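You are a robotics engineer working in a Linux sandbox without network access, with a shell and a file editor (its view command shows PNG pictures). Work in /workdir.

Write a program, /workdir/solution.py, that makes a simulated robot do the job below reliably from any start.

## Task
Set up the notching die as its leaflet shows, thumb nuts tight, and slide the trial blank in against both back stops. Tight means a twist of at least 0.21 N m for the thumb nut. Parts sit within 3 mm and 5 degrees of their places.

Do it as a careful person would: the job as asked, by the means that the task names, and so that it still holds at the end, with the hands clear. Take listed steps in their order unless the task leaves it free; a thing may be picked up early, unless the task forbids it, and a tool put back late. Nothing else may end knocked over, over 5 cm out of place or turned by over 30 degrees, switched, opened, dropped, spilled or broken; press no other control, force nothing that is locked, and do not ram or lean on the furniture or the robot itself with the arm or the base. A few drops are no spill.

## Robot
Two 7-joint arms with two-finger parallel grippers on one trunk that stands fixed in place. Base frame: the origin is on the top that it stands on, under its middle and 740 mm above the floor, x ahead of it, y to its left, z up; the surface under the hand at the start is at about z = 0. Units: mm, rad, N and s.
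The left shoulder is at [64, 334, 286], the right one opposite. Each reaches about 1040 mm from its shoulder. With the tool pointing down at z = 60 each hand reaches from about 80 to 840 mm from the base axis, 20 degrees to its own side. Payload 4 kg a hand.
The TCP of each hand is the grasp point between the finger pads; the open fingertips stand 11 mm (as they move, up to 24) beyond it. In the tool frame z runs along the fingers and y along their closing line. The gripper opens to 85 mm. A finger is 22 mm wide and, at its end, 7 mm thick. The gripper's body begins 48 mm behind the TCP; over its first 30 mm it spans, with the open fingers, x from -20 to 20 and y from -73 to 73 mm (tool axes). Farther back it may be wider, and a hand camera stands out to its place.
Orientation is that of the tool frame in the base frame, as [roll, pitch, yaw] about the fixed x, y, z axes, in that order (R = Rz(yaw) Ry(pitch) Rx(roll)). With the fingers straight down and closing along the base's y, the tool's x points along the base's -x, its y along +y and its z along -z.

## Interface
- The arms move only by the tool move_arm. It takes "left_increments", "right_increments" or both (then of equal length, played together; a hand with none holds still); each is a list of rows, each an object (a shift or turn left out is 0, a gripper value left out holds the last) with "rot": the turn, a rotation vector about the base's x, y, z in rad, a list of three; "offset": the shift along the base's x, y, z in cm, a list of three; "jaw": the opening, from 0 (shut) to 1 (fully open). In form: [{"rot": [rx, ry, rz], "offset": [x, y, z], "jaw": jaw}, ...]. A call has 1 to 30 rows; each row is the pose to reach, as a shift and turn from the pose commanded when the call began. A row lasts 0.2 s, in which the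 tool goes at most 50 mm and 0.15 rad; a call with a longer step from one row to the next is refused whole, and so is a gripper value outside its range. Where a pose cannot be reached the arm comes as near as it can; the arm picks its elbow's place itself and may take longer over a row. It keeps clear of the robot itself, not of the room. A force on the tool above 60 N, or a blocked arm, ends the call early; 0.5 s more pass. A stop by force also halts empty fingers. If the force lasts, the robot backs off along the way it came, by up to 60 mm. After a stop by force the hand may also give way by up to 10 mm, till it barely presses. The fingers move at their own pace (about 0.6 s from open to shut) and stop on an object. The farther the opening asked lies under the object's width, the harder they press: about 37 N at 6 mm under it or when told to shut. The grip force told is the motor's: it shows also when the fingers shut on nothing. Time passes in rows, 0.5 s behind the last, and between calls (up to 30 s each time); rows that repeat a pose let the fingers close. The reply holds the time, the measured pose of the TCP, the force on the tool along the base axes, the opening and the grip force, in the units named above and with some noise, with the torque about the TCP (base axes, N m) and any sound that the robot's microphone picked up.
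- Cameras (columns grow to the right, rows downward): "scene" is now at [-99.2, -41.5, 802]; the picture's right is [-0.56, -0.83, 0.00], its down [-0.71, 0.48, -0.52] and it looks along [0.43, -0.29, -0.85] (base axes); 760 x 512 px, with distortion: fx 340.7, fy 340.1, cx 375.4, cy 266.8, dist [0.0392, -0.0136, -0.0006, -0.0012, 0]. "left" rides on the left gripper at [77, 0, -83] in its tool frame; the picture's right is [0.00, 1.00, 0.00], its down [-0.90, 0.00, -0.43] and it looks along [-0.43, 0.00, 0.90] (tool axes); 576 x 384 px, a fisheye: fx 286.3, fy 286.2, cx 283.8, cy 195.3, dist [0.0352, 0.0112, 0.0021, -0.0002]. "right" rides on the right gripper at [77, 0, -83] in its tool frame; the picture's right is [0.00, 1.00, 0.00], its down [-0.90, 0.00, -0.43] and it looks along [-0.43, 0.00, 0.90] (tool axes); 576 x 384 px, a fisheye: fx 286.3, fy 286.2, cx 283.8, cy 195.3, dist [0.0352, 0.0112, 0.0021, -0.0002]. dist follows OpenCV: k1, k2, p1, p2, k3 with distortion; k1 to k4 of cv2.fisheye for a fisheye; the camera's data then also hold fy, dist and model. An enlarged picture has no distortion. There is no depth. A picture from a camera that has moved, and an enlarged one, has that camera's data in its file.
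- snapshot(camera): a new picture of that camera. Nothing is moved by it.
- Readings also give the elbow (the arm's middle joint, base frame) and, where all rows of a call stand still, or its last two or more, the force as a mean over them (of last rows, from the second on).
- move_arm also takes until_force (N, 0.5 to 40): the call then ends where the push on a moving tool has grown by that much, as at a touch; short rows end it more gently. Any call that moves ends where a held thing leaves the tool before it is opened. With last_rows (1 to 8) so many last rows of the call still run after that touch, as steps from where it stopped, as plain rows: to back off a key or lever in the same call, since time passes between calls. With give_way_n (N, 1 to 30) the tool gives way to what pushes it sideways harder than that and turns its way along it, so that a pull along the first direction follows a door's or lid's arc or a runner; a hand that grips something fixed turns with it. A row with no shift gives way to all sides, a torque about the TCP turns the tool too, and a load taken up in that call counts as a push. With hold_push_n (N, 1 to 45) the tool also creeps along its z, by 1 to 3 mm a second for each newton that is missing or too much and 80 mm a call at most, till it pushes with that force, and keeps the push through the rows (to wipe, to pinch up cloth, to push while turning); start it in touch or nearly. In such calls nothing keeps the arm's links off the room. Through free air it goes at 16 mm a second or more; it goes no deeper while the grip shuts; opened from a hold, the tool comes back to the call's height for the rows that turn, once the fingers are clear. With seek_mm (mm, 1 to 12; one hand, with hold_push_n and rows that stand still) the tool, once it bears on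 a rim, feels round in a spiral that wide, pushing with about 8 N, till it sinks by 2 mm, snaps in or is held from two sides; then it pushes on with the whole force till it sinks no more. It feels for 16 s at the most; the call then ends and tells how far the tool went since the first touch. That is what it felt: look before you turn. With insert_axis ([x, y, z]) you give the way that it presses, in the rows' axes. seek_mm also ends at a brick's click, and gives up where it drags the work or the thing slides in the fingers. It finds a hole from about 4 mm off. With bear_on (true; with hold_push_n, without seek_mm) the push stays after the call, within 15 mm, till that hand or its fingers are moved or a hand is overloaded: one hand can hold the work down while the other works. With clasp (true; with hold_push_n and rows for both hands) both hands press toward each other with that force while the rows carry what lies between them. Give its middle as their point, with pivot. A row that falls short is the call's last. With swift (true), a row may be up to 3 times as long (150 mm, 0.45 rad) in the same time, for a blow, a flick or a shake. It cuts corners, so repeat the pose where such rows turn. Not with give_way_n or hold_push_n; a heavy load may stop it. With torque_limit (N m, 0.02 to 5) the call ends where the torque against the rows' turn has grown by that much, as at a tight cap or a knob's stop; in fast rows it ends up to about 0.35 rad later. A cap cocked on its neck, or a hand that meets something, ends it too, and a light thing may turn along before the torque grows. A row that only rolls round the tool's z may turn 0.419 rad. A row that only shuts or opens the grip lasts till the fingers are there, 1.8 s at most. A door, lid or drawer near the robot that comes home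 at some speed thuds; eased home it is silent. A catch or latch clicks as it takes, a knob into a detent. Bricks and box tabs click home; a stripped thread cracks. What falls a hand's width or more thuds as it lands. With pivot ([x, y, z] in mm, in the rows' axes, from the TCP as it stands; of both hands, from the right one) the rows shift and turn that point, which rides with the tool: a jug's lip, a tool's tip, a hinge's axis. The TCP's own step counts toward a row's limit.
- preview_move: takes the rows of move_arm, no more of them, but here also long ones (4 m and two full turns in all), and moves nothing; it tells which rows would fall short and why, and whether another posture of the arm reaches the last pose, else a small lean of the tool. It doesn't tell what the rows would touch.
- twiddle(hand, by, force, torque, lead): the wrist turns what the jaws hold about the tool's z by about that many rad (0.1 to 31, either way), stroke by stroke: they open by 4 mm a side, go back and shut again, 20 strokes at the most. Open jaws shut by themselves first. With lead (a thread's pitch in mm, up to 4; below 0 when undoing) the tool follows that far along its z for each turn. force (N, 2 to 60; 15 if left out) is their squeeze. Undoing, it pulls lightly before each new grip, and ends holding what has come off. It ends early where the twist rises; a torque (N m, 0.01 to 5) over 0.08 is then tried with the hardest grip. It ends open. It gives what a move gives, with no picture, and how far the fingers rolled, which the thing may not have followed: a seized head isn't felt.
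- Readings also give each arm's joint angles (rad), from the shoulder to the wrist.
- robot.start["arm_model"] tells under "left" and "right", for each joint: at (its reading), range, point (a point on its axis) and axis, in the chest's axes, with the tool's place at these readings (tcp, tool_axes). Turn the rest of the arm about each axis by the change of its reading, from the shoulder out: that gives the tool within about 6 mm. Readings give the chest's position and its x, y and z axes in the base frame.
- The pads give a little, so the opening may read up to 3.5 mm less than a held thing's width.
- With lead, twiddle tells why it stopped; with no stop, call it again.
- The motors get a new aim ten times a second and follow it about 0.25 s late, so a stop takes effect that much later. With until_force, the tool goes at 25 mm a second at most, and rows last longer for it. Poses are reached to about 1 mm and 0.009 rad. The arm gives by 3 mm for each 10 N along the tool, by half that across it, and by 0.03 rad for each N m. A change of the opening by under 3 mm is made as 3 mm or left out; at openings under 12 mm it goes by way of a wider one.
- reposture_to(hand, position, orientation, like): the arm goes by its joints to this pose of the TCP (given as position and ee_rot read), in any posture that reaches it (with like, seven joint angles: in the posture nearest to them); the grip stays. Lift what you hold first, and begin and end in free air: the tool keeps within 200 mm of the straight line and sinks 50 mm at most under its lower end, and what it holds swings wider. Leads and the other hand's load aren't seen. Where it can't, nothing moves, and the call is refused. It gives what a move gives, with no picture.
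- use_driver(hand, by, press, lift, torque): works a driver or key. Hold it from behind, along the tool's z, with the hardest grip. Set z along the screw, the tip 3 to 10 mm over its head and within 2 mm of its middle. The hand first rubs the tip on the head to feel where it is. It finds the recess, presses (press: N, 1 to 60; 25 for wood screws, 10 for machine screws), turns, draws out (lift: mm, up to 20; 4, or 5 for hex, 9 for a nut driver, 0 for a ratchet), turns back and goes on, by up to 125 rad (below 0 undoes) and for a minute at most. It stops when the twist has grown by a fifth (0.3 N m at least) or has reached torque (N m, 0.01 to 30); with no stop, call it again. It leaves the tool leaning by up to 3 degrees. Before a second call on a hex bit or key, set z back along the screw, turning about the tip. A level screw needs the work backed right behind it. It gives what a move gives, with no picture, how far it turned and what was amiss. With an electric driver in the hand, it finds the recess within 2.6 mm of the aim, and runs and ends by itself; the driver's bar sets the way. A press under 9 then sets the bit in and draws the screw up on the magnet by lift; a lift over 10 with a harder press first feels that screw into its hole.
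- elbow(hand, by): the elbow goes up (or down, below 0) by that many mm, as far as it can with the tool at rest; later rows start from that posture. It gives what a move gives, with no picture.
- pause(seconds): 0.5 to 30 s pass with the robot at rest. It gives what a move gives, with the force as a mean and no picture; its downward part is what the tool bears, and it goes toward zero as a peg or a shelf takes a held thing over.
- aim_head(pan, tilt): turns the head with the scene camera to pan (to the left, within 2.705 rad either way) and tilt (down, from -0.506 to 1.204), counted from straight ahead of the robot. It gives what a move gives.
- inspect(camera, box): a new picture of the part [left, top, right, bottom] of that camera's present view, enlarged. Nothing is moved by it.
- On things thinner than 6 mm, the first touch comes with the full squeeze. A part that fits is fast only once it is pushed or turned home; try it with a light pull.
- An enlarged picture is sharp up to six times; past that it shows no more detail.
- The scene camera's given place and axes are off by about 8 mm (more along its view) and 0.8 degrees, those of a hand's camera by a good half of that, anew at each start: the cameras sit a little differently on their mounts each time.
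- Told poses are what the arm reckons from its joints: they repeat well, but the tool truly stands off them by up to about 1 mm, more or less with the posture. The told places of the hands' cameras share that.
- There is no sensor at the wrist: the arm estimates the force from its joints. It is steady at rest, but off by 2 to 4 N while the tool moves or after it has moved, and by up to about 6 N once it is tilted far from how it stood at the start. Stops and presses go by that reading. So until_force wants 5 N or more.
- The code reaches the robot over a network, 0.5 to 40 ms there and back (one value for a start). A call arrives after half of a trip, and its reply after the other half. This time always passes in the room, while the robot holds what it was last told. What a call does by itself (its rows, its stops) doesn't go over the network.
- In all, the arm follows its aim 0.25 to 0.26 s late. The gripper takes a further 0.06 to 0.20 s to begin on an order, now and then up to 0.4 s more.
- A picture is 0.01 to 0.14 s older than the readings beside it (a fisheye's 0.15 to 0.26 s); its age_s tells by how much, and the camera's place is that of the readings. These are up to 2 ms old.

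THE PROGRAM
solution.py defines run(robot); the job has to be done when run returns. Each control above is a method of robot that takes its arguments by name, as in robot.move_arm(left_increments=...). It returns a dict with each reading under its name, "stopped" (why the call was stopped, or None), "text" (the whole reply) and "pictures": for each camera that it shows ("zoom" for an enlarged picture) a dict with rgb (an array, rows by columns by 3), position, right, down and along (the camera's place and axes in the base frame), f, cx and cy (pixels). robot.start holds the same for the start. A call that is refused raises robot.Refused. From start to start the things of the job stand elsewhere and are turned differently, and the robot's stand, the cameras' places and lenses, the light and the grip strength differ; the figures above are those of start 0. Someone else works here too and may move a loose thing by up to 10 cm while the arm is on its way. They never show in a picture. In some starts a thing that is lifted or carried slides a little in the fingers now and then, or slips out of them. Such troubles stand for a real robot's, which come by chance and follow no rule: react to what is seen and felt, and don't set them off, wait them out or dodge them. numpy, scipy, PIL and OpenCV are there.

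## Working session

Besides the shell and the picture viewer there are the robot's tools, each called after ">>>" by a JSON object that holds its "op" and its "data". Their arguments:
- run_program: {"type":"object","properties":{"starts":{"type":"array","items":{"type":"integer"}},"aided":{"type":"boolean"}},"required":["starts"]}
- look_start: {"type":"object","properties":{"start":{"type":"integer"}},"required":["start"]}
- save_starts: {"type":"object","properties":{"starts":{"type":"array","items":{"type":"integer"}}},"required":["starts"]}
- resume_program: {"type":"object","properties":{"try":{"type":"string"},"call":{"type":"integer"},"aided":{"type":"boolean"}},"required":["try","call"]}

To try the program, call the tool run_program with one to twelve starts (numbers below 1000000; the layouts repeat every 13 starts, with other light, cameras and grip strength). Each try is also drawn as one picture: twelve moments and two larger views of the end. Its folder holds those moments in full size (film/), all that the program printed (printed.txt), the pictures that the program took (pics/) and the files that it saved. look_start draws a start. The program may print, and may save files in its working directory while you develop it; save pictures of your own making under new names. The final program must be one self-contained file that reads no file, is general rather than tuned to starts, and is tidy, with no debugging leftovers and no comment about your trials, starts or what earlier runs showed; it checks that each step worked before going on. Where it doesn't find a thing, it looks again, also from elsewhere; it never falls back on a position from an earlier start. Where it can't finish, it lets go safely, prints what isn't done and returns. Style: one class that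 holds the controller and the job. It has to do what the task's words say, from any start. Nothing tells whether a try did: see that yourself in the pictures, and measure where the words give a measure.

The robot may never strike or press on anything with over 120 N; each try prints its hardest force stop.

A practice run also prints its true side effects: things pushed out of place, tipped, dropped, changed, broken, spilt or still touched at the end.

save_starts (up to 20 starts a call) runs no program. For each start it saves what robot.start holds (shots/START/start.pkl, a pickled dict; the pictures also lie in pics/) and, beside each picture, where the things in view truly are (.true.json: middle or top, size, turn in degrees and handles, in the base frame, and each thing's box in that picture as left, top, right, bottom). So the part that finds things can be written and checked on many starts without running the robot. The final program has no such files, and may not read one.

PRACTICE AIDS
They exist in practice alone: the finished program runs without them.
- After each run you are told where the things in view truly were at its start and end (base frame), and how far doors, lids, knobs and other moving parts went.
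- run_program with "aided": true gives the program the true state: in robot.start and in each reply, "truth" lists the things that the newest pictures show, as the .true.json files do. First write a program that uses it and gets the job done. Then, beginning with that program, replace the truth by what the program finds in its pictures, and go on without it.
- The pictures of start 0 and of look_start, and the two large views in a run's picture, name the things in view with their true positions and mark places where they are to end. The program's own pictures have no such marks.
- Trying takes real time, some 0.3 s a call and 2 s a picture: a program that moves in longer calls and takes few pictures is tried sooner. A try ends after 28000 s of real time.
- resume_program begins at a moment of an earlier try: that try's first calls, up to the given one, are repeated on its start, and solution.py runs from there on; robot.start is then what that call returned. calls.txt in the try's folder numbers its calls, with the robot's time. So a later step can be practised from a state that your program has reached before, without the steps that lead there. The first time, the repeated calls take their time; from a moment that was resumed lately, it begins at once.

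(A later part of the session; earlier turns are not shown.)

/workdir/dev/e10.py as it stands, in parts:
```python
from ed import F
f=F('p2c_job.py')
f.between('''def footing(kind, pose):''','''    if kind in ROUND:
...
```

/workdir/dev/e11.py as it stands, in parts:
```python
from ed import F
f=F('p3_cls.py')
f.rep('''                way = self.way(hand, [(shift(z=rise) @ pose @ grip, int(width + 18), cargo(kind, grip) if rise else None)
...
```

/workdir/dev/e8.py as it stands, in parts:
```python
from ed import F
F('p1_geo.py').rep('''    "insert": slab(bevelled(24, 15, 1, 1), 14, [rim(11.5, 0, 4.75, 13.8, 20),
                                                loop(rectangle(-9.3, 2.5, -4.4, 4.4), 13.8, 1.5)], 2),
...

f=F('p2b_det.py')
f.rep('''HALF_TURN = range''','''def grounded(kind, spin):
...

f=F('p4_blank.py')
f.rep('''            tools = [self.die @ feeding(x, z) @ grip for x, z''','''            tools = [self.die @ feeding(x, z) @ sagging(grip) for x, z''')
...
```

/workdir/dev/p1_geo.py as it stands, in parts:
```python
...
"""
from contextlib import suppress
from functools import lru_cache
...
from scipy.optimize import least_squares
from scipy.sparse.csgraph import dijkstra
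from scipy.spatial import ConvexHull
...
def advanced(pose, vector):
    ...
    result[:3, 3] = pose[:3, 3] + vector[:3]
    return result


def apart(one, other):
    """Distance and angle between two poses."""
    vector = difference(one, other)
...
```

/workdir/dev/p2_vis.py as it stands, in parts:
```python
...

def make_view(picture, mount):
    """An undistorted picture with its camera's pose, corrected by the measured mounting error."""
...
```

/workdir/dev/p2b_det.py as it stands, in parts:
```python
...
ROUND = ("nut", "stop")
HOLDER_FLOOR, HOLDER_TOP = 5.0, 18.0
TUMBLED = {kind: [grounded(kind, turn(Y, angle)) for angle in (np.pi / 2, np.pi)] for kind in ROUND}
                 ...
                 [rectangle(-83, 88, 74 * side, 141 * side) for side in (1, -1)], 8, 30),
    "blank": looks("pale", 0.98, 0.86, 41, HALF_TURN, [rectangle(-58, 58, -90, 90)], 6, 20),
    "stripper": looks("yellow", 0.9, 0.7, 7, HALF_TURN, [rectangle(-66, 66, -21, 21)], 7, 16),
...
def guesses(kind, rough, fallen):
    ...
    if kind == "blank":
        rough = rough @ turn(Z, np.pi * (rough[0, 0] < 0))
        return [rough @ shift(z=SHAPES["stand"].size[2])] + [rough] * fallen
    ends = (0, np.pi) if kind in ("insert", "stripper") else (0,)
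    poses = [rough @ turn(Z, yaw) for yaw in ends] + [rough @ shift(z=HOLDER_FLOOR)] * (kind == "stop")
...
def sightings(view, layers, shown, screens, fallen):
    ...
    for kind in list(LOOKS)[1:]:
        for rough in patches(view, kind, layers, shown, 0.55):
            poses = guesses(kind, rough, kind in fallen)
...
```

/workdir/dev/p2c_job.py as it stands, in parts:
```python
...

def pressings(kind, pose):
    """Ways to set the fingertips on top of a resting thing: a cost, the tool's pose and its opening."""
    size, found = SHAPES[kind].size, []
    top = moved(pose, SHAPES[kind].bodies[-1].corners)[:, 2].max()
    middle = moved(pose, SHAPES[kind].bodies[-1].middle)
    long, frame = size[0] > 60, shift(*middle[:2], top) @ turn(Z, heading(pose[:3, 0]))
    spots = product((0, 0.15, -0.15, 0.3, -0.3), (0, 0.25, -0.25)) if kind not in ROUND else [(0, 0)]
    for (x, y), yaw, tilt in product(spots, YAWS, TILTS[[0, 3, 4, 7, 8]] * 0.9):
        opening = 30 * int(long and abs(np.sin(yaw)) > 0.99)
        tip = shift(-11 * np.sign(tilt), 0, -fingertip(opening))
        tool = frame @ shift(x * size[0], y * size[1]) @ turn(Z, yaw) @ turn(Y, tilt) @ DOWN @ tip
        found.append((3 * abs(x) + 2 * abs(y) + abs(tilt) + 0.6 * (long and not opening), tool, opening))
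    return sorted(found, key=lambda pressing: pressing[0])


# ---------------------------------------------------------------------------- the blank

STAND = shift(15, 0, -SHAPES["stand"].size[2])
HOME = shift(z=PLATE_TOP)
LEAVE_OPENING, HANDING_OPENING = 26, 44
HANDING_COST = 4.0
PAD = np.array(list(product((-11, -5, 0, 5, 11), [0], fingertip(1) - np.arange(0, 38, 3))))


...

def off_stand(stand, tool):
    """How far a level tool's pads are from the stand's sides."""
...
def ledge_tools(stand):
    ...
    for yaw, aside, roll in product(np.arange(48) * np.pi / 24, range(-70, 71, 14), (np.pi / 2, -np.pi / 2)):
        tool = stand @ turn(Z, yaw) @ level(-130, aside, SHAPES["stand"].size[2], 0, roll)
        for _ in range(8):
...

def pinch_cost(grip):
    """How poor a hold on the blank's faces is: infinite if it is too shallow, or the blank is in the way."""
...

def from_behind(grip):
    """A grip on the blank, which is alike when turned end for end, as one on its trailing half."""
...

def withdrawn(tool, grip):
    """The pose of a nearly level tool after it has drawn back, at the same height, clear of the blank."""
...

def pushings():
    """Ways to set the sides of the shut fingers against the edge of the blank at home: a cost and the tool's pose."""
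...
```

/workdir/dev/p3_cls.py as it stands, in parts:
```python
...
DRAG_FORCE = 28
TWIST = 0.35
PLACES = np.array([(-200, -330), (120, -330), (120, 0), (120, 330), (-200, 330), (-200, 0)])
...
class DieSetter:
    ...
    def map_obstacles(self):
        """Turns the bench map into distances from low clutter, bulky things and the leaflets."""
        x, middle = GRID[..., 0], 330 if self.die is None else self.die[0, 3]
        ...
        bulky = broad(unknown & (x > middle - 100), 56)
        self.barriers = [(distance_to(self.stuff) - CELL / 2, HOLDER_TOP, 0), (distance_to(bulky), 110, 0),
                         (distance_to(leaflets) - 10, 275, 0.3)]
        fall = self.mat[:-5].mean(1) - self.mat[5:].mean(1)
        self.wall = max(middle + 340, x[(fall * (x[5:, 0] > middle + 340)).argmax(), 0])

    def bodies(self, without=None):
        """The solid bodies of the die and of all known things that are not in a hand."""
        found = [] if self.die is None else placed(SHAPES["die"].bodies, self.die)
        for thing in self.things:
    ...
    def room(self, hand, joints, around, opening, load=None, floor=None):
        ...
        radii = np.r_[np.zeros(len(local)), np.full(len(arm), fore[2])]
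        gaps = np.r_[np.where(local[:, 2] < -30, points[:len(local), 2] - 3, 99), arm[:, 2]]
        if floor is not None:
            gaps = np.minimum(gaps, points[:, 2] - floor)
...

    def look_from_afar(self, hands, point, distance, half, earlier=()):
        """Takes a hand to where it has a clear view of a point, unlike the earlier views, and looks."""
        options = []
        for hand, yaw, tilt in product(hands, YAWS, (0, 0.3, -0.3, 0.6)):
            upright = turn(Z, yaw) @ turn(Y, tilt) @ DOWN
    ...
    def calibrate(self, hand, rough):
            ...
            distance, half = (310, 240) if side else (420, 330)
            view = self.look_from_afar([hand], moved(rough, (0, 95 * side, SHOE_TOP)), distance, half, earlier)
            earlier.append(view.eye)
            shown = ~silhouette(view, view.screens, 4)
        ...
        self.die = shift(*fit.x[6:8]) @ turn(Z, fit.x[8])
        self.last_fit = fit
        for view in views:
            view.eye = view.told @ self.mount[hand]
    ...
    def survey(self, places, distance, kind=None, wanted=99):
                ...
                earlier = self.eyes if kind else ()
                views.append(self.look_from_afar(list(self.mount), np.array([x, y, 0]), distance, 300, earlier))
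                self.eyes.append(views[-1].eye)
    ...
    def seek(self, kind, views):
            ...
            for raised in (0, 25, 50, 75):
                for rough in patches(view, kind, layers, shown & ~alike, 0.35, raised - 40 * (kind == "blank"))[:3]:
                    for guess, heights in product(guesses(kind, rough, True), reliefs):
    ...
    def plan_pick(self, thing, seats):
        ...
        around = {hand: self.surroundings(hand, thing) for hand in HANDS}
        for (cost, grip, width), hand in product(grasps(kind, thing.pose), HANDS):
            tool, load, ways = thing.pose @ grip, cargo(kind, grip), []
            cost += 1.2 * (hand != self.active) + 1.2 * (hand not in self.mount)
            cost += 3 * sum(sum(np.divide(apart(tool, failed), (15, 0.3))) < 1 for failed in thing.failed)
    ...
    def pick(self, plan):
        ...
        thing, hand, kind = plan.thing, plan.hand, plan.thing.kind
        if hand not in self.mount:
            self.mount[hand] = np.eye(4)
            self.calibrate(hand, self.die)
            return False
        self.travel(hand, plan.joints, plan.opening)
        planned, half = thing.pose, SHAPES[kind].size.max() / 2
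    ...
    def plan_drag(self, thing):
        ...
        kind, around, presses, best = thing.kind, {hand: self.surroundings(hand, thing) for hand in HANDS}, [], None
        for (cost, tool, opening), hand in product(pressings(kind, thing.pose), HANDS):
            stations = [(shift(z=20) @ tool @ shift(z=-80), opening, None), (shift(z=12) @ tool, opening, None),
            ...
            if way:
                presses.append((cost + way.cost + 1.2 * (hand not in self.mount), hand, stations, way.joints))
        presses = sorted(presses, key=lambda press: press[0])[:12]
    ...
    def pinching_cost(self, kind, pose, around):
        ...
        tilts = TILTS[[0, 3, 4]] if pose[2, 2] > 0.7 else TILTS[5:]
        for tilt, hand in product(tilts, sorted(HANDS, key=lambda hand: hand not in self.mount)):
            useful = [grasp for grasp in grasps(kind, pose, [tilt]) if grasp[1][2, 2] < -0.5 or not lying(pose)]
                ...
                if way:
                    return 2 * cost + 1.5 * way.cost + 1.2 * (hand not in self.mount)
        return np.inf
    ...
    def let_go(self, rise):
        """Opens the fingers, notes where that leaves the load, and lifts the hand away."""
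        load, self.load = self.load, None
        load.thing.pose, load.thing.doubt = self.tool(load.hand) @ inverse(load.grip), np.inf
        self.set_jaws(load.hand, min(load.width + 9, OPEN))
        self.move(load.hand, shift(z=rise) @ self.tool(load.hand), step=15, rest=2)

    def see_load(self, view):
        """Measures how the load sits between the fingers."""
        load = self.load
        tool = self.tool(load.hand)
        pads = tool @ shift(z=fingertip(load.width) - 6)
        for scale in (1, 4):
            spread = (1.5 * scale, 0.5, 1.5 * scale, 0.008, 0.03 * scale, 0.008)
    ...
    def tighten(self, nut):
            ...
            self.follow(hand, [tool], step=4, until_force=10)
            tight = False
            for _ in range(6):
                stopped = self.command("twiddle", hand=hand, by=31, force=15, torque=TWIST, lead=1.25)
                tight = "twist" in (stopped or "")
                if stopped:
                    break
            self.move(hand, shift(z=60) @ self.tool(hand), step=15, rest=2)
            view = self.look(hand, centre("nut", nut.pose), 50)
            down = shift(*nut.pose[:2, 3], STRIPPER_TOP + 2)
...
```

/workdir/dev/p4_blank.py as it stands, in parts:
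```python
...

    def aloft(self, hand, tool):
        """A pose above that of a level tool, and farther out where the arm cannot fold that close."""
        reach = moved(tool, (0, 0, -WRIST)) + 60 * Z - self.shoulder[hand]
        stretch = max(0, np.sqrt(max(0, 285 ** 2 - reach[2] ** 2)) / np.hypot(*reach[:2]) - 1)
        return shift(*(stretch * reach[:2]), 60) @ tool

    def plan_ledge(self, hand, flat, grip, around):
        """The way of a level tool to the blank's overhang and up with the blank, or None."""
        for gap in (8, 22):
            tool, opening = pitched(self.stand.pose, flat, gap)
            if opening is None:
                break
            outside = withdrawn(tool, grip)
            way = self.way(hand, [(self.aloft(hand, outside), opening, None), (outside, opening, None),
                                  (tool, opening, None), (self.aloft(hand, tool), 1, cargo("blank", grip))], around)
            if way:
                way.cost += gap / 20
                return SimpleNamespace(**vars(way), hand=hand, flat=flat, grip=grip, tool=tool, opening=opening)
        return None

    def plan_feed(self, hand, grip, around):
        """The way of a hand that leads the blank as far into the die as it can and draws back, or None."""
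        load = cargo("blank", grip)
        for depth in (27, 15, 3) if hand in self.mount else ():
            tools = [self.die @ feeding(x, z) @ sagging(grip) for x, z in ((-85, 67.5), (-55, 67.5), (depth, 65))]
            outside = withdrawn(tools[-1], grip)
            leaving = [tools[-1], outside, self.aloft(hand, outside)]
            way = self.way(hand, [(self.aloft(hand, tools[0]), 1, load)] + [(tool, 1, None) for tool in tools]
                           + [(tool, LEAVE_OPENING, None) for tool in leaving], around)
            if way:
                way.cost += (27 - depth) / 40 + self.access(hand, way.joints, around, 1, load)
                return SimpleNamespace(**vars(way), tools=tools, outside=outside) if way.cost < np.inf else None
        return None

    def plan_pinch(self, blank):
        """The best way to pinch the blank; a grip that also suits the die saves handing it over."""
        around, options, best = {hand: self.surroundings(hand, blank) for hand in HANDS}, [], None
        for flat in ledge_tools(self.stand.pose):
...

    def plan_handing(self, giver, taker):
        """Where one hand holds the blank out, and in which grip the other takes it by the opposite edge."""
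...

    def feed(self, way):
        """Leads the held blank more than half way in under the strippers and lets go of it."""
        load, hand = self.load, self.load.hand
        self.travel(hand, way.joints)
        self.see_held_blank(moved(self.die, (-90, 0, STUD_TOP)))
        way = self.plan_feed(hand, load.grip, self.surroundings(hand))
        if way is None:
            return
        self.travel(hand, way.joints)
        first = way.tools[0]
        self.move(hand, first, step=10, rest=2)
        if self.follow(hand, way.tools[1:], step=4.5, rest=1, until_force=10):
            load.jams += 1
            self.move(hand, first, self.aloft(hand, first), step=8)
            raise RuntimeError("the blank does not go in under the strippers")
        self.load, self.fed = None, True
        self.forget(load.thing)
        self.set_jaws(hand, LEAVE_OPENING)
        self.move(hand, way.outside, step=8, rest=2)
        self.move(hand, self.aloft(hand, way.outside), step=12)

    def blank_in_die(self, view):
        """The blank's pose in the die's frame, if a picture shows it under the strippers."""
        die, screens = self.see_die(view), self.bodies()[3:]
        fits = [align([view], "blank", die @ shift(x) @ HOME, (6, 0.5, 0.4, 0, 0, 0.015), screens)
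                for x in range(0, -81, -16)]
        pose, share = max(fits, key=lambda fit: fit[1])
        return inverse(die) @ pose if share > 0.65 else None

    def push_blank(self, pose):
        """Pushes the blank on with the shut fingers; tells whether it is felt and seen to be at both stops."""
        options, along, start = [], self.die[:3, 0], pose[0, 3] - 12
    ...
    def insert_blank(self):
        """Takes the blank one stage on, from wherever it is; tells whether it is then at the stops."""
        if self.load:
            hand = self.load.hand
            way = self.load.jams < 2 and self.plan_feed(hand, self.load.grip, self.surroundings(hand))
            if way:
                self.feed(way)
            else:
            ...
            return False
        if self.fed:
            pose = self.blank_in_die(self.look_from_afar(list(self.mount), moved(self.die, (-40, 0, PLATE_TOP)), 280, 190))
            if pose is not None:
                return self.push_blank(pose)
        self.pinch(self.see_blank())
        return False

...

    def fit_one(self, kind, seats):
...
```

View /workdir/dev/m.png

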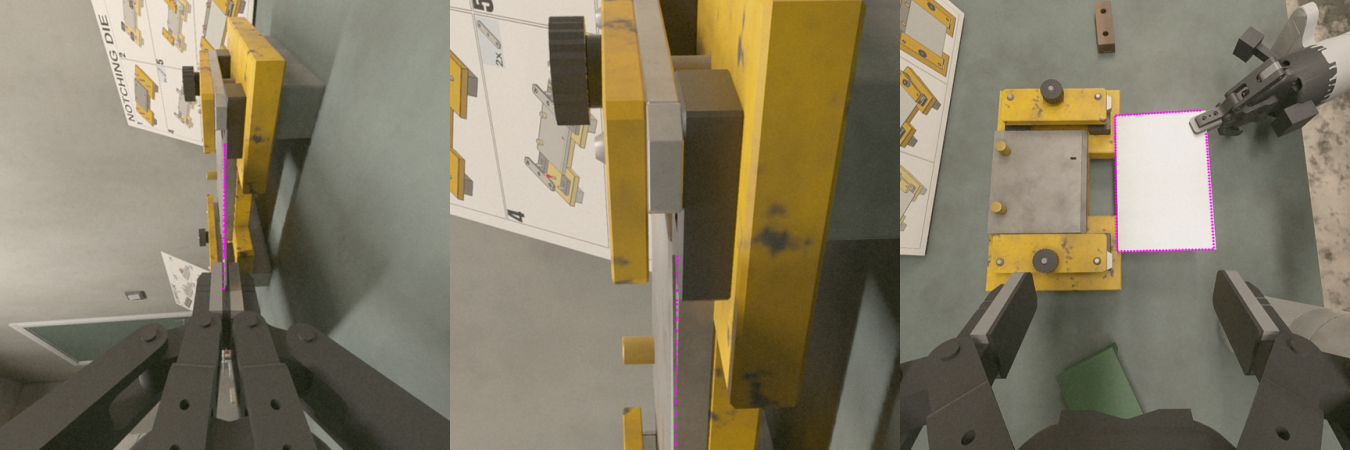

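```bash
cd /workdir/dev && mkdir -p bak22 && cp p[0-9]*.py bak22/ && cat > e12.py <<'F'
from ed import F
f=F('p1_geo.py')
f.rep('from contextlib import suppress','import re\nfrom contextlib import suppress')
f.rep('from scipy.sparse.csgraph','from scipy.sparse import coo_matrix\nfrom scipy.sparse.csgraph')
f.save()

f=F('p2_vis.py')
f.rep('''def make_view(picture, mount):''','''def spreading(costs, start):
    """The least cost of going from one cell of a grid to each other, and the number of the cell before each."""
    index, links = np.arange(costs.size).reshape(costs.shape), []
    for step in ((0, 1), (1, 0), (1, 1), (-1, 1)):
        here, there = (np.roll(index, times * np.array(step), (0, 1))[1:-1, 1:-1].ravel() for times in (0, 1))
        links.append((np.hypot(*step) * (costs.flat[here] + costs.flat[there]) / 2, here, there))
    weights, here, there = map(np.concatenate, zip(*links))
    graph = coo_matrix((weights, (here, there)), (costs.size,) * 2)
    total, previous = dijkstra(graph, directed=False, indices=index[start], return_predecessors=True)
    return total.reshape(costs.shape), previous


def make_view(picture, mount):''')
f.rep('''    return result



def outline''','''    return result


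def outline''')
f.save()

f=F('p2b_det.py')
f.rep('looks("pale", 0.98, 0.86, 41, HALF_TURN','looks("pale", 0.98, 0.86, 1, HALF_TURN')
f.rep('HOLDER_FLOOR, HOLDER_TOP = 5.0, 18.0','HOLDER_FLOOR, HOLDER_TOP, STAND_TOP = 5.0, 18.0, SHAPES["stand"].size[2]')
f.rep('''        rough = rough @ turn(Z, np.pi * (rough[0, 0] < 0))
        return [rough @ shift(z=SHAPES["stand"].size[2])] + [rough] * fallen
''','''        return [rough @ turn(Z, np.pi * (rough[0, 0] < 0)) @ shift(z=0 if fallen else STAND_TOP)]
''')
f.rep('''        for rough in patches(view, kind, layers, shown, 0.55):''','''        for rough in patches(view, kind, layers, shown, 0.55, STAND_TOP * (kind == "blank" and kind not in fallen)):''')
f.save()

f=F('p2c_job.py')
f.between('''def pressings(kind, pose):''','''# ---------------------------------------------------------------------------- the blank''','''def pressings(kind, pose):
    """Ways to set the fingertips on top of a resting thing: a cost, the tool's pose and its opening."""
    size, body, found = SHAPES[kind].size, placed(SHAPES[kind].bodies, pose)[-1], []
    roof, long, frame = body.planes[body.planes[:, 2] > 0.1], size[0] > 60, turn(Z, heading(pose[:3, 0]))
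    spots = product((0, 0.15, -0.15, 0.3, -0.3), (0, 0.25, -0.25)) if kind not in ROUND else [(0, 0)]
    for (x, y), yaw, tilt in product(spots, YAWS, TILTS[[0, 3, 4, 7, 8]] * 0.9):
        spot = (body.middle + moved(frame, size * (x, y, 0)))[:2]
        top = (-(roof[:, :2] @ spot + roof[:, 3]) / roof[:, 2]).min()
        opening = 30 * int(long and abs(np.sin(yaw)) > 0.99)
        tip = shift(-11 * np.sign(tilt), 0, -fingertip(opening))
        tool = shift(*spot, top) @ frame @ turn(Z, yaw) @ turn(Y, tilt) @ DOWN @ tip
        found.append((3 * abs(x) + 2 * abs(y) + abs(tilt) + 0.6 * (long and not opening), tool, opening))
    return sorted(found, key=lambda pressing: pressing[0])


''')
f.rep('''STAND = shift(15, 0, -SHAPES["stand"].size[2])''','''STAND = shift(15, 0, -STAND_TOP)''')
f.rep('''HANDING_COST = 4.0
''','''HANDING_COST = 4.0
BRINK = 22
''')
f.rep('''level(-130, aside, SHAPES["stand"].size[2], 0, roll)''','''level(-130, aside, STAND_TOP, 0, roll)''')
f.between('''def pinch_cost(grip):''','''def from_behind(grip):''','''def bite(grip):
    """The share of the pads that lies on the blank."""
    return (abs(moved(grip, PAD)[:, :2]) < SHAPES["blank"].size[:2] / 2).all(1).mean()


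def pinch_cost(grip):
    """How poor a hold on the blank's faces is: infinite if it is too shallow, or the blank is in the way."""
    if not 0.38 < bite(grip) < 0.95:
        return np.inf
    points = cargo("blank", grip)
    gap = min((points @ body.planes[:, :3].T + body.planes[:, 3]).max(1).min() for body in gripper(48).bodies)
    return 2 * max(0, 0.7 - bite(grip)) + np.linalg.norm(grip[:2, 3]) / 100 if gap > 6 else np.inf


@lru_cache(maxsize=None)
def rim_grips():
    """Grips all round the blank."""
    grips = []
    for yaw, aside, share in product(np.arange(24) * np.pi / 12, range(-75, 76, 25), (0.5, 0.68)):
        grip = next((grip for grip in (turn(Z, yaw) @ level(x, aside, 0, 0, np.pi / 2) for x in range(-100, 0, 2))
                     if bite(grip) > share), None)
        if grip is not None and pinch_cost(grip) < np.inf:
            grips += [grip, grip @ turn(Z, np.pi)]
    return grips


''')
f.between('''def withdrawn(tool, grip):''','''def pushings():''','''def withdrawn(tool, grip, up=Z):
    """The pose of a tool after it has drawn back clear of the blank, whose face looks up."""
    for length in range(44, 200, 8):
        points = moved(grip @ shift(z=-length), gripper(HANDING_OPENING).points)
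        if (abs(points[:, :2]) - SHAPES["blank"].size[:2] / 2).max(1).min() > 16:
            break
    return shift(*-length * (tool[:3, 2] - up * (up @ tool[:3, 2]))) @ tool


''')
f.save()

f=F('p3_cls.py')
f.rep('TWIST = 0.35','TWIST, TIGHT = 0.35, 0.26')
f.rep('''        self.barriers = [(distance_to(self.stuff) - CELL / 2, HOLDER_TOP, 0), (distance_to(bulky), 110, 0),
                         (distance_to(leaflets) - 10, 275, 0.3)]
        fall = self.mat[:-5].mean(1) - self.mat[5:].mean(1)
        self.wall = max(middle + 340, x[(fall * (x[5:, 0] > middle + 340)).argmax(), 0])
''','''        fall = self.mat[:-5].mean(1) - self.mat[5:].mean(1)
        self.wall = max(middle + 340, x[(fall * (x[5:, 0] > middle + 340)).argmax(), 0])
        self.edge = x[2 + (fall * (x[5:, 0] < 0)).argmin(), 0]
        self.barriers = [(distance_to(self.stuff & (x > self.edge + 12)) - CELL / 2, HOLDER_TOP, 0),
                         (distance_to(bulky), 110, 0), (distance_to(leaflets) - 10, 275, 0.3)]
''')
f.rep('''        """Turns the bench map into distances from low clutter, bulky things and the leaflets."""''',
'''        """Reads from the bench map its near edge, the wall, and distances from clutter, bulky things and leaflets."""''')
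f.rep('''        gaps = np.r_[np.where(local[:, 2] < -30, points[:len(local), 2] - 3, 99), arm[:, 2]]
''','''        gaps = np.maximum(points[:, 2], self.edge - points[:, 0])
        gaps[:len(local)] += np.where(local[:, 2] < -30, -3, 99)
''')
f.rep("        self.last_fit = fit\n","")
f.rep('''            view = self.look_from_afar([hand], moved(rough, (0, 95 * side, SHOE_TOP)), distance, half, earlier)
''','''            view = self.look_from_afar(moved(rough, (0, 95 * side, SHOE_TOP)), distance, half, earlier, [hand])
''')
f.rep('''    def look_from_afar(self, hands, point, distance, half, earlier=()):''','''    def look_from_afar(self, point, distance, half, earlier=(), hands=None):''')
f.rep("product(hands, YAWS, (0, 0.3, -0.3, 0.6))","product(hands or self.mount, YAWS, (0, 0.3, -0.3, 0.6))")
f.rep("self.look_from_afar(list(self.mount), np.array([x, y, 0]), distance, 300, earlier)","self.look_from_afar(np.array([x, y, 0]), distance, 300, earlier)")
f.rep('''patches(view, kind, layers, shown & ~alike, 0.35, raised - 40 * (kind == "blank"))''','''patches(view, kind, layers, shown & ~alike, 0.35, raised)''')
f.rep('''in product(grasps(kind, thing.pose), HANDS):''','''in product(grasps(kind, thing.pose), self.mount):''')
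f.rep('''1.2 * (hand != self.active) + 1.2 * (hand not in self.mount)''','''1.2 * (hand != self.active)''')
f.rep('''        if hand not in self.mount:
            self.mount[hand] = np.eye(4)
            self.calibrate(hand, self.die)
            return False
''','')
f.rep('''in product(pressings(kind, thing.pose), HANDS):''','''in product(pressings(kind, thing.pose), self.mount):''')
f.rep('''(cost + way.cost + 1.2 * (hand not in self.mount), hand, stations, way.joints)''','''(cost + way.cost, hand, stations, way.joints)''')
f.rep('''product(tilts, sorted(HANDS, key=lambda hand: hand not in self.mount))''','''product(tilts, self.mount)''')
f.rep('''2 * cost + 1.5 * way.cost + 1.2 * (hand not in self.mount)''','''2 * cost + 1.5 * way.cost''')
f.rep('''            tight = False
            for _ in range(6):
                stopped = self.command("twiddle", hand=hand, by=31, force=15, torque=TWIST, lead=1.25)
                tight = "twist" in (stopped or "")
                if stopped:
                    break
''','''            for _ in range(6):
                stopped = self.command("twiddle", hand=hand, by=31, force=15, torque=TWIST, lead=1.25) or ""
                if stopped:
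                    break
            slipped_at = re.search(r"about ([\\d.]+) N m", stopped)
            tight = float(slipped_at[1]) > TIGHT if slipped_at else "twist" in stopped
''')
f.save()

f=F('p4_blank.py')
f.between('''    def aloft(self, hand, tool):''','''    def plan_feed(''','''    def aloft(self, hand, tool):
        """A pose above that of a level tool, and farther out where the arm cannot fold that close."""
        rise = max(60, 110 - tool[2, 3])
        reach = moved(tool, (0, 0, -WRIST)) + rise * Z - self.shoulder[hand]
        stretch = max(0, np.sqrt(max(0, 285 ** 2 - reach[2] ** 2)) / np.hypot(*reach[:2]) - 1)
        return shift(*(stretch * reach[:2]), rise) @ tool

    def jaws_for(self, pose):
        """Ways to get the fingers round the resting blank: a cost, the tool as if shut, as it comes, and its opening."""
        if not lying(pose) and misplaced("stop", pose, shift(*pose[:2, 3], STAND_TOP)) < (2.5, 0.03):
            for flat, gap in product(ledge_tools(self.stand.pose), (8, 22)):
                yield gap / 20, flat, *pitched(self.stand.pose, flat, gap)
        for grip in rim_grips():
            lower = moved(shift(z=-LEAVE_OPENING / 2 - 7) @ pose @ grip, PAD)
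            if np.maximum(lower[:, 2], self.edge - lower[:, 0]).min() > 4:
                yield 0, pose @ grip, pose @ grip, LEAVE_OPENING

    def ledges(self, blank, pose):
        """The ways of a hand to an overhang of the blank, if that lay in some pose, and up with it."""
        bench = prism(rectangle(self.edge, self.wall, -1500, 1500), -60, 0)
        around = {hand: self.surroundings(hand, blank) for hand in HANDS}
        for hand in HANDS:
            around[hand].bodies.append(bench)
        for cost, flat, tool, opening in self.jaws_for(pose):
            grip = from_behind(inverse(pose) @ flat)
            cost += pinch_cost(grip) + 3 * tried(blank, flat) if opening else np.inf
            for hand in HANDS if cost < np.inf else ():
                outside = withdrawn(tool, grip, pose[:3, 2])
                way = self.way(hand, [(self.aloft(hand, outside), opening, None), (outside, opening, None),
                                      (self.aloft(hand, tool), 1, cargo("blank", grip)), (tool, opening, None)],
                               around[hand])
                if way:
                    way.cost += cost
                    yield SimpleNamespace(**vars(way), hand=hand, flat=flat, grip=grip, tool=tool, outside=outside,
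                                          opening=opening)

''')
f.save()
F
echo
```

```text
(no output)
```

```bash
cd /workdir/dev && python3 - <<'P'
s=open('e12.py').read()
i=s.index("f=F('p4_blank.py')")
s=s[:i]
s=s.replace('''        return [rough @ turn(Z, np.pi * (rough[0, 0] < 0)) @ shift(z=0 if fallen else STAND_TOP)]''','''        return [rough @ turn(Z, np.pi * (rough[0, 0] < 0))]''')
a=s.index("f.rep('''        for rough in patches(view, kind, layers, shown, 0.55):"); b=s.index("f.save()",a)
s=s[:a]+'''f.rep("""    for kind in list(LOOKS)[1:]:
        for rough in patches(view, kind, layers, shown, 0.55):
            poses = guesses(kind, rough, kind in fallen)
""","""    for kind, raised in [(kind, 0) for kind in STEPS] + [("blank", STAND_TOP)] + [("blank", 0)] * ("blank" in fallen):
        for rough in patches(view, kind, layers, shown, 0.55, raised):
            poses = guesses(kind, shift(z=raised) @ rough, kind in fallen)
""")
'''+s[b:]
s+=r'''
f=F('p3_cls.py')
f.rep("ROUNDS, TRIES = 24, 8","ROUNDS, TRIES = 40, 10")
f.rep("""            cost += 3 * sum(sum(np.divide(apart(tool, failed), (15, 0.3))) < 1 for failed in thing.failed)
""","")
f.rep("cost += 1.2 * (hand != self.active)\n","cost += 1.2 * (hand != self.active) + 3 * tried(thing, tool)\n")
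f.rep("""

class DieSetter:""",'''+"'''"+r'''

def tried(thing, tool):
    """How often a thing was reached for in about this way."""
    return sum(sum(np.divide(apart(tool, failed), (15, 0.25))) < 1 for failed in thing.failed)


class DieSetter:'''+"'''"+r''')
f.rep("""                self.mistakes.clear()
""","""                self.mistakes.clear()
                self.fallen.add(kind)
""")
f.save()
'''
open('e12.py','w').write(s)
P
python3 e12.py && cat > e13.py <<'F'
from ed import F
f=F('p4_blank.py')
f.between('''    def aloft(self, hand, tool):''','''    def plan_handing(''','''    def aloft(self, hand, tool):
        """A pose above that of a level tool, and farther out where the arm cannot fold that close."""
        rise = max(60, 110 - tool[2, 3])
        reach = moved(tool, (0, 0, -WRIST)) + rise * Z - self.shoulder[hand]
        stretch = max(0, np.sqrt(max(0, 285 ** 2 - reach[2] ** 2)) / np.hypot(*reach[:2]) - 1)
        return shift(*(stretch * reach[:2]), rise) @ tool

    def overhangs(self, pose):
        """Places to pinch the blank in some pose: the shut tool, and the ways it may come, each with its opening."""
        if on_stand(pose) and self.stand:
            for flat in ledge_tools(self.stand.pose):
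                yield flat, [pitched(self.stand.pose, flat, gap) for gap in (8, 22)]
            return
        for grip in rim_grips():
            lower = moved(shift(z=-LEAVE_OPENING / 2 - 7) @ pose @ grip, PAD)
            if np.maximum(lower[:, 2], self.edge - lower[:, 0]).min() > 4:
                yield pose @ grip, [(pose @ grip, LEAVE_OPENING)]

    def ledges(self, blank, pose):
        """The ways of a hand to an overhang of the blank, if that lay in some pose, and up with it."""
        around = {hand: self.surroundings(hand, blank) for hand in HANDS}
        for hand in HANDS:
            around[hand].bodies.append(prism(rectangle(self.edge, self.wall, -1500, 1500), -60, 0))
        for (flat, approaches), hand in product(self.overhangs(pose), HANDS):
            grip = from_behind(inverse(pose) @ flat)
            cost = pinch_cost(grip) + 3 * tried(blank, flat)
            for rank, (tool, opening) in enumerate(approaches if cost < np.inf else ()):
                outside = withdrawn(tool, grip, pose[:3, 2])
                stations = [(tool, opening, None) for tool in (self.aloft(hand, outside), outside, tool)]
                stations.append((self.aloft(hand, tool), 1, cargo("blank", grip)))
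                way = opening and self.way(hand, stations, around[hand])
                if way:
                    way.cost += cost + 0.7 * rank
                    yield SimpleNamespace(**vars(way), hand=hand, flat=flat, grip=grip, tool=tool, outside=outside,
                                          opening=opening)
                    break

    def feed_way(self, hand, grip, around):
        """The way of a hand that leads the blank as far into the die as it can and draws back, or None."""
        for depth in (27, 15, 3):
            tools = [self.die @ feeding(x, z) @ sagging(grip) for x, z in ((-85, 67.5), (-55, 67.5), (depth, 65))]
            outside = withdrawn(tools[-1], grip)
            stations = [(self.aloft(hand, tools[0]), 1, cargo("blank", grip))] + [(tool, 1, None) for tool in tools]
            stations += [(tool, LEAVE_OPENING, None) for tool in (tools[-1], outside, self.aloft(hand, outside))]
            way = self.way(hand, stations, around)
            if way:
                way.cost += (27 - depth) / 40
                return SimpleNamespace(**vars(way), tools=tools, outside=outside)
        return None

    def plan_feed(self, hand, grip, around):
        """Like feed_way, but the arm also has to be able to get there."""
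        way = self.feed_way(hand, grip, around)
        if way:
            way.cost += self.access(hand, way.joints, around, 1, cargo("blank", grip))
        return way if way and way.cost < np.inf else None

    def plan_pinch(self, blank):
        """The best way to pinch the blank, or None; a grip that also suits the die saves handing it over."""
        best = None
        for ledge in sorted(self.ledges(blank, blank.pose), key=lambda ledge: ledge.cost):
            hand, limit = ledge.hand, best.cost if best else np.inf
            if ledge.cost > limit:
                break
            around = self.surroundings(hand, blank)
            feed = self.plan_feed(hand, ledge.grip, around)
            ledge.cost += feed.cost if feed else HANDING_COST * (1 + 0.4 * (hand == self.nearer_hand()))
            if ledge.cost < limit:
                ledge.cost += self.access(hand, ledge.last, around, 1, cargo("blank", ledge.grip))
            if ledge.cost < limit:
                ledge.cost += self.access(hand, ledge.joints, self.surroundings(hand), int(OPEN), None)
            best = ledge if ledge.cost < limit else best
        return best

    def track(self, blank):
        """Shifts that lead the blank over free bench till it overhangs the edge where it can be pinched."""
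        grid, spin = GRID[::3, ::3], turn(Z, heading(blank.pose[:3, 0]))
        free = (self.free_bench(blank) > 0) | (GRID[..., 0] < self.edge + 12)
        covered = (abs((grid[:41, :41] - grid[20, 20]) @ spin[:2, :2]) < SHAPES["blank"].size[:2] / 2).all(2)
        room = cv2.erode((distance_to(~free) - distance_to(free))[::3, ::3], covered.astype(np.uint8))
        row = abs(grid[:, 0, 0] - self.edge - BRINK).argmin()
        room[:row] = -50
        start = tuple(index // 3 for index in cells(blank.pose[:3, 3]))
        total, previous = spreading(1 + 30 * np.exp(-room.clip(-50, 50) / 5), start)
        for _ in range(8):
            column = total[row].argmin()
            points = [(self.edge + BRINK, grid[row, column, 1])]
            if next(self.ledges(blank, shift(*points[0]) @ spin), None):
                cell = previous[row * grid.shape[1] + column]
                while cell >= 0 and previous[cell] >= 0:
                    points.append(grid.reshape(-1, 2)[cell])
                    cell = previous[cell]
                return [np.r_[point - blank.pose[:2, 3], 0] for point in points[::4][::-1]]
            total[row, max(column - 7, 0):column + 8] = np.inf
        raise RuntimeError("the blank cannot be slid to the edge of the bench")

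    def plan_haul(self, blank):
        """The press with the fingertips that takes the blank farthest along its track."""
        track, around, best = self.track(blank), {hand: self.surroundings(hand, blank) for hand in HANDS}, None
        for (_, tool, opening), hand in product(pressings("blank", blank.pose), self.mount):
            hover, tip = shift(z=20) @ tool @ shift(z=-80), moved(tool, (0, 0, fingertip(opening)))
            for count in range(len(best.path) if best else 0, len(track)):
                path = track[:count + 1]
                tools = [hover, tool] + [shift(*point) @ tool for point in path] + [shift(*path[-1]) @ hover]
                backed = (tip + path)[:, 0].min() - opening / 2 > self.edge + BRINK - 4
                way = backed and self.way(hand, [(pose, opening, None) for pose in tools], around[hand])
                if not way or way.gap < 5 or self.shunned(hand, way.joints):
                    break
                best = SimpleNamespace(hand=hand, joints=way.joints, tool=tool, opening=opening, path=path)
        if best is None:
            raise RuntimeError("no hand can slide the blank")
        return best

    def see_blank(self):
        """Measures the blank from two sides, and by it the stand when it is first seen."""
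        blank, views = self.find("blank")[0], []
        for _ in range(2):
            views.append(self.look_from_afar(blank.pose[:3, 3], 320, 260, [view.eye for view in views]))
            self.take_in(views[-1])
        tipped = 0.01 * (blank.pose[2, 2] < 0.9995)
        fits = [align(views, "blank", blank.pose, scale * np.array((3, 3, 0.7, tipped, tipped, 0.03)),
                      self.bodies(blank)) for scale in (1, 4)]
        blank.pose, share = max(fits, key=lambda fit: round(fit[1], 1))
        if share < 0.6 or not self.knows(blank):
            self.forget(blank)
            raise RuntimeError("the blank is not where it was")
        if self.stand is None and on_stand(blank.pose):
            pose = shift(z=STAND_TOP - blank.pose[2, 3]) @ blank.pose @ STAND
            self.stand = SimpleNamespace(kind="stand", pose=pose, loose=False)
            self.things.append(self.stand)
        return blank

    def pinch(self, blank, ledge):
        """Takes the blank by its faces where it overhangs."""
        hand, views = ledge.hand, []
        self.travel(hand, ledge.joints, ledge.opening)
        for near in (False, True):
            if near:
                self.move(hand, ledge.outside, step=12, rest=2)
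            views.append(self.look(hand, blank.pose[:3, 3], 200))
        pose, share = align(views, "blank", blank.pose, (3, 3, 2, 0, 0, 0.02), self.bodies(blank))
        blank.failed.append(ledge.flat)
        if share < 0.7 or apart(pose, blank.pose)[0] > 9:
            raise RuntimeError("the blank lies otherwise than it was seen")
        if self.follow(hand, [ledge.tool], step=5, rest=1, until_force=8):
            self.move(hand, ledge.outside, step=8)
            raise RuntimeError("the fingers met something under the blank")
        self.set_jaws(hand, 0)
        load = SimpleNamespace(thing=blank, hand=hand, width=1, grip=ledge.grip, jams=0)
        if not self.holding(load):
            self.set_jaws(hand, ledge.opening)
            self.move(hand, ledge.outside, step=8)
            raise RuntimeError("the blank was not gripped")
        self.load = load
        self.move(hand, shift(z=15) @ ledge.tool, self.aloft(hand, ledge.tool), step=8, rest=2)
        self.mat |= footprint(placed(SHAPES["blank"].bodies, blank.pose), 0) & ~self.stuff & (GRID[..., 0] > self.edge)

    def measure_grip(self, view):
        """Tells whether a picture from the other hand shows how the blank sits in the fingers, and notes that."""
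        load = self.load
        tool = self.tool(load.hand)
        pads, expected = tool @ shift(*PAD.mean(0)), tool @ inverse(load.grip)
        screens = self.bodies()[DIE_BODIES:] + placed(SHAPES["blank"].bodies, expected)
        die, share = align([view], "die", self.die, (4, 4, 4, 0.006, 0.006, 0.006), screens)
        if share > 0.8 and apart(expected, self.die)[0] < 250:
            view.eye = self.die @ inverse(die) @ view.eye
        fits = [align([view], "blank", pads @ turn(Y, angle) @ inverse(pads) @ expected,
                      (8, 3, 8, 0.01, 0.1, 0.01), frame=pads) for angle in (0, 0.1, -0.1, 0.35, -0.35, 0.6, -0.6)]
        pose, share = max(fits, key=lambda fit: fit[1])
        if share > 0.8:
            grip = from_behind(inverse(pose) @ tool)
            tip = moved(grip, (0, 0, fingertip(1)))
            load.grip = level(*tip[:2], 0, heading(grip[:3, 2]), np.sign(grip[2, 1]) * np.pi / 2)
        return share > 0.8

    def see_held_blank(self, point):
        """Brings the other hand's camera over the held blank; returns the blank's pose."""
        hand, eyes = self.load.hand, []
        for _ in range(3):
            view = self.look_from_afar(point, 320, 280, eyes, [HANDS[hand == "left"]])
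            eyes.append(view.eye)
            if self.measure_grip(view):
                return self.tool(hand) @ inverse(self.load.grip)
        raise RuntimeError("the blank is not seen in the fingers")

''')
f.between('''    def feed(self, way):''','''    def blank_in_die(''','''    def feed(self, way):
        """Leads the held blank, watched by the other hand, more than half way in under the strippers, and lets go."""
        load, hand = self.load, self.load.hand
        mate, mouth = HANDS[hand == "left"], moved(self.die, (-90, 0, STUD_TOP))
        self.travel(hand, way.joints)
        self.see_held_blank(mouth)
        watched = self.feed_way(hand, load.grip, self.surroundings(hand, other=self.joints(mate)))
        if not watched:
            self.park(mate)
        around = self.surroundings(hand, other=self.joints(mate))
        way = watched or self.feed_way(hand, load.grip, around)
        if way is None:
            return
        self.go(hand, way.joints)
        self.move(hand, way.tools[0], step=10, rest=2)
        if watched and self.measure_grip(self.look(mate, mouth, 240)):
            way = self.feed_way(hand, load.grip, around)
            if way is None:
                raise RuntimeError("the blank has shifted in the fingers")
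            self.move(hand, way.tools[0], step=5, rest=1)
        if self.follow(hand, way.tools[1:], step=4.5, rest=1, until_force=10):
            load.jams += 1
            self.move(hand, way.tools[0], self.aloft(hand, way.tools[0]), step=8)
            raise RuntimeError("the blank does not go in under the strippers")
        self.load, self.fed = None, True
        self.forget(load.thing)
        self.set_jaws(hand, LEAVE_OPENING)
        self.move(hand, way.outside, step=8, rest=2)
        self.move(hand, self.aloft(hand, way.outside), step=12)

''')
f.between('''        if self.fed:''','''    # ------------------------------------------------------------------ the job''','''        if self.fed:
            pose = self.blank_in_die(self.look_from_afar(moved(self.die, (-40, 0, PLATE_TOP)), 280, 190))
            if pose is not None:
                return self.push_blank(pose)
            self.fallen.add("blank")
        blank = self.see_blank()
        ledge = self.plan_pinch(blank)
        if ledge:
            self.pinch(blank, ledge)
            return False
        self.fallen.add("blank")
        if blank.pose[0, 3] > self.edge + 150:
            self.survey([(self.edge + 130, blank.pose[1, 3])], 420)
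        self.drag(blank, self.plan_haul(blank))
        return False

''')
f.rep('''        if self.load:
            hand = self.load.hand
            self.follow(hand, [shift(z=10 - self.tool(hand)[2, 3]) @ self.tool(hand)], step=5, until_force=8)
            self.let_go(80)
''','''        load = self.load
        if load:
            tool = self.tool(load.hand)
            self.follow(load.hand, [shift(z=10 - tool[2, 3]) @ tool], step=5, until_force=8)
            if load.thing.kind != "blank":
                return self.let_go(80)
            self.load = None
            self.set_jaws(load.hand, LEAVE_OPENING)
            outside = withdrawn(shift(z=5) @ self.tool(load.hand), load.grip)
            self.move(load.hand, outside, self.aloft(load.hand, outside), step=8)
''')
f.rep('''            self.survey(self.die[:2, 3] + PLACES, 460)
''','''            self.survey(self.die[:2, 3] + PLACES, 460)
            for hand in set(HANDS) - set(self.mount):
                with suppress(*self.mishaps):
                    self.calibrate(hand, self.die)
''')
f.save()
f=F('p2c_job.py')
f.rep('''def off_stand(stand, tool):''','''def on_stand(pose):
    return abs(pose[2, 3] - STAND_TOP) < 3 and pose[2, 2] > 0.999


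def off_stand(stand, tool):''')
f.save()
F
python3 e13.py && python3 build.py && cat > t39.py <<'F'
from st import *
def f(p): return f"{np.round(p[:3,3]).astype(int).tolist()} {np.degrees(heading(p[:3,2])):.0f}"
def g(p): return f"{np.round(moved(p,(0,0,24.3))[:2]).astype(int).tolist()}@{np.degrees(heading(p[:3,2])):.0f}r{p[2,1]:.0f}"
def chain(run,x,y,yaw):
    d=state(run,'blank'); d.map_obstacles(); d.mount={h:np.eye(4) for h in HANDS}
    blank=d.loose('blank')[0]; d.stand=SimpleNamespace(kind='stand',pose=shift(z=-blank.pose[2,3])@blank.pose@shift(15),loose=False); d.things.append(d.stand)
    d.mat|=footprint(placed(SHAPES['blank'].bodies,blank.pose),0)
    blank.pose=shift(x,y)@turn(Z,np.radians(yaw)); out=f"{run} {x},{y},{yaw} edge {d.edge}"
    for k in range(6):
        t=time.time(); a=d.plan_pinch(blank)
        if a: out+=f" | pinch {a.hand} {g(a.grip)} at {f(a.tool)} c{a.cost:.1f} gap {a.gap:.0f} {time.time()-t:.0f}s"; break
        try: p=d.plan_haul(blank)
        except RuntimeError as e: out+=f' | {e}'; break
        blank.pose=shift(*p.path[-1])@blank.pose
        out+=f" | {p.hand} tilt {np.degrees(np.arccos(-p.tool[2,2])):.0f} n{len(p.path)} to {np.round(blank.pose[:2,3]).tolist()} {time.time()-t:.0f}s"
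    print(out,flush=True)
if __name__=='__main__':
    chain('022_start167',161,-581,10); chain('022_start168',141,173,-5); chain('022_start168',300,-200,40); chain('022_start156',330,-760,70)
F
timeout 570 python3 t39.py
```

```text
2256 lines
022_start167 161,-581,10 edge -56.0 | right tilt 25 n9 to [-34.0, -584.0] 2s | pinch right [-42, 6]@-45r1 at [-96, -571, 0] -35 c6.6 gap 14 5s
022_start168 141,173,-5 edge -52.0 | right tilt 0 n8 to [-30.0, 178.0] 0s | pinch left [-34, 25]@-0r-1 at [-86, 208, 0] -5 c2.4 gap 9 80s
022_start168 300,-200,40 edge -52.0 | right tilt 0 n20 to [-30.0, 196.0] 1s | pinch right [-34, 43]@15r1 at [-97, 187, 0] 55 c5.2 gap 23 32s
022_start156 330,-760,70 edge -56.0 | right tilt 25 n31 to [-34.0, -992.0] 4s | pinch right [-35, -70]@45r-1 at [-98, -914, 0] -65 c3.9 gap 22 4s
```

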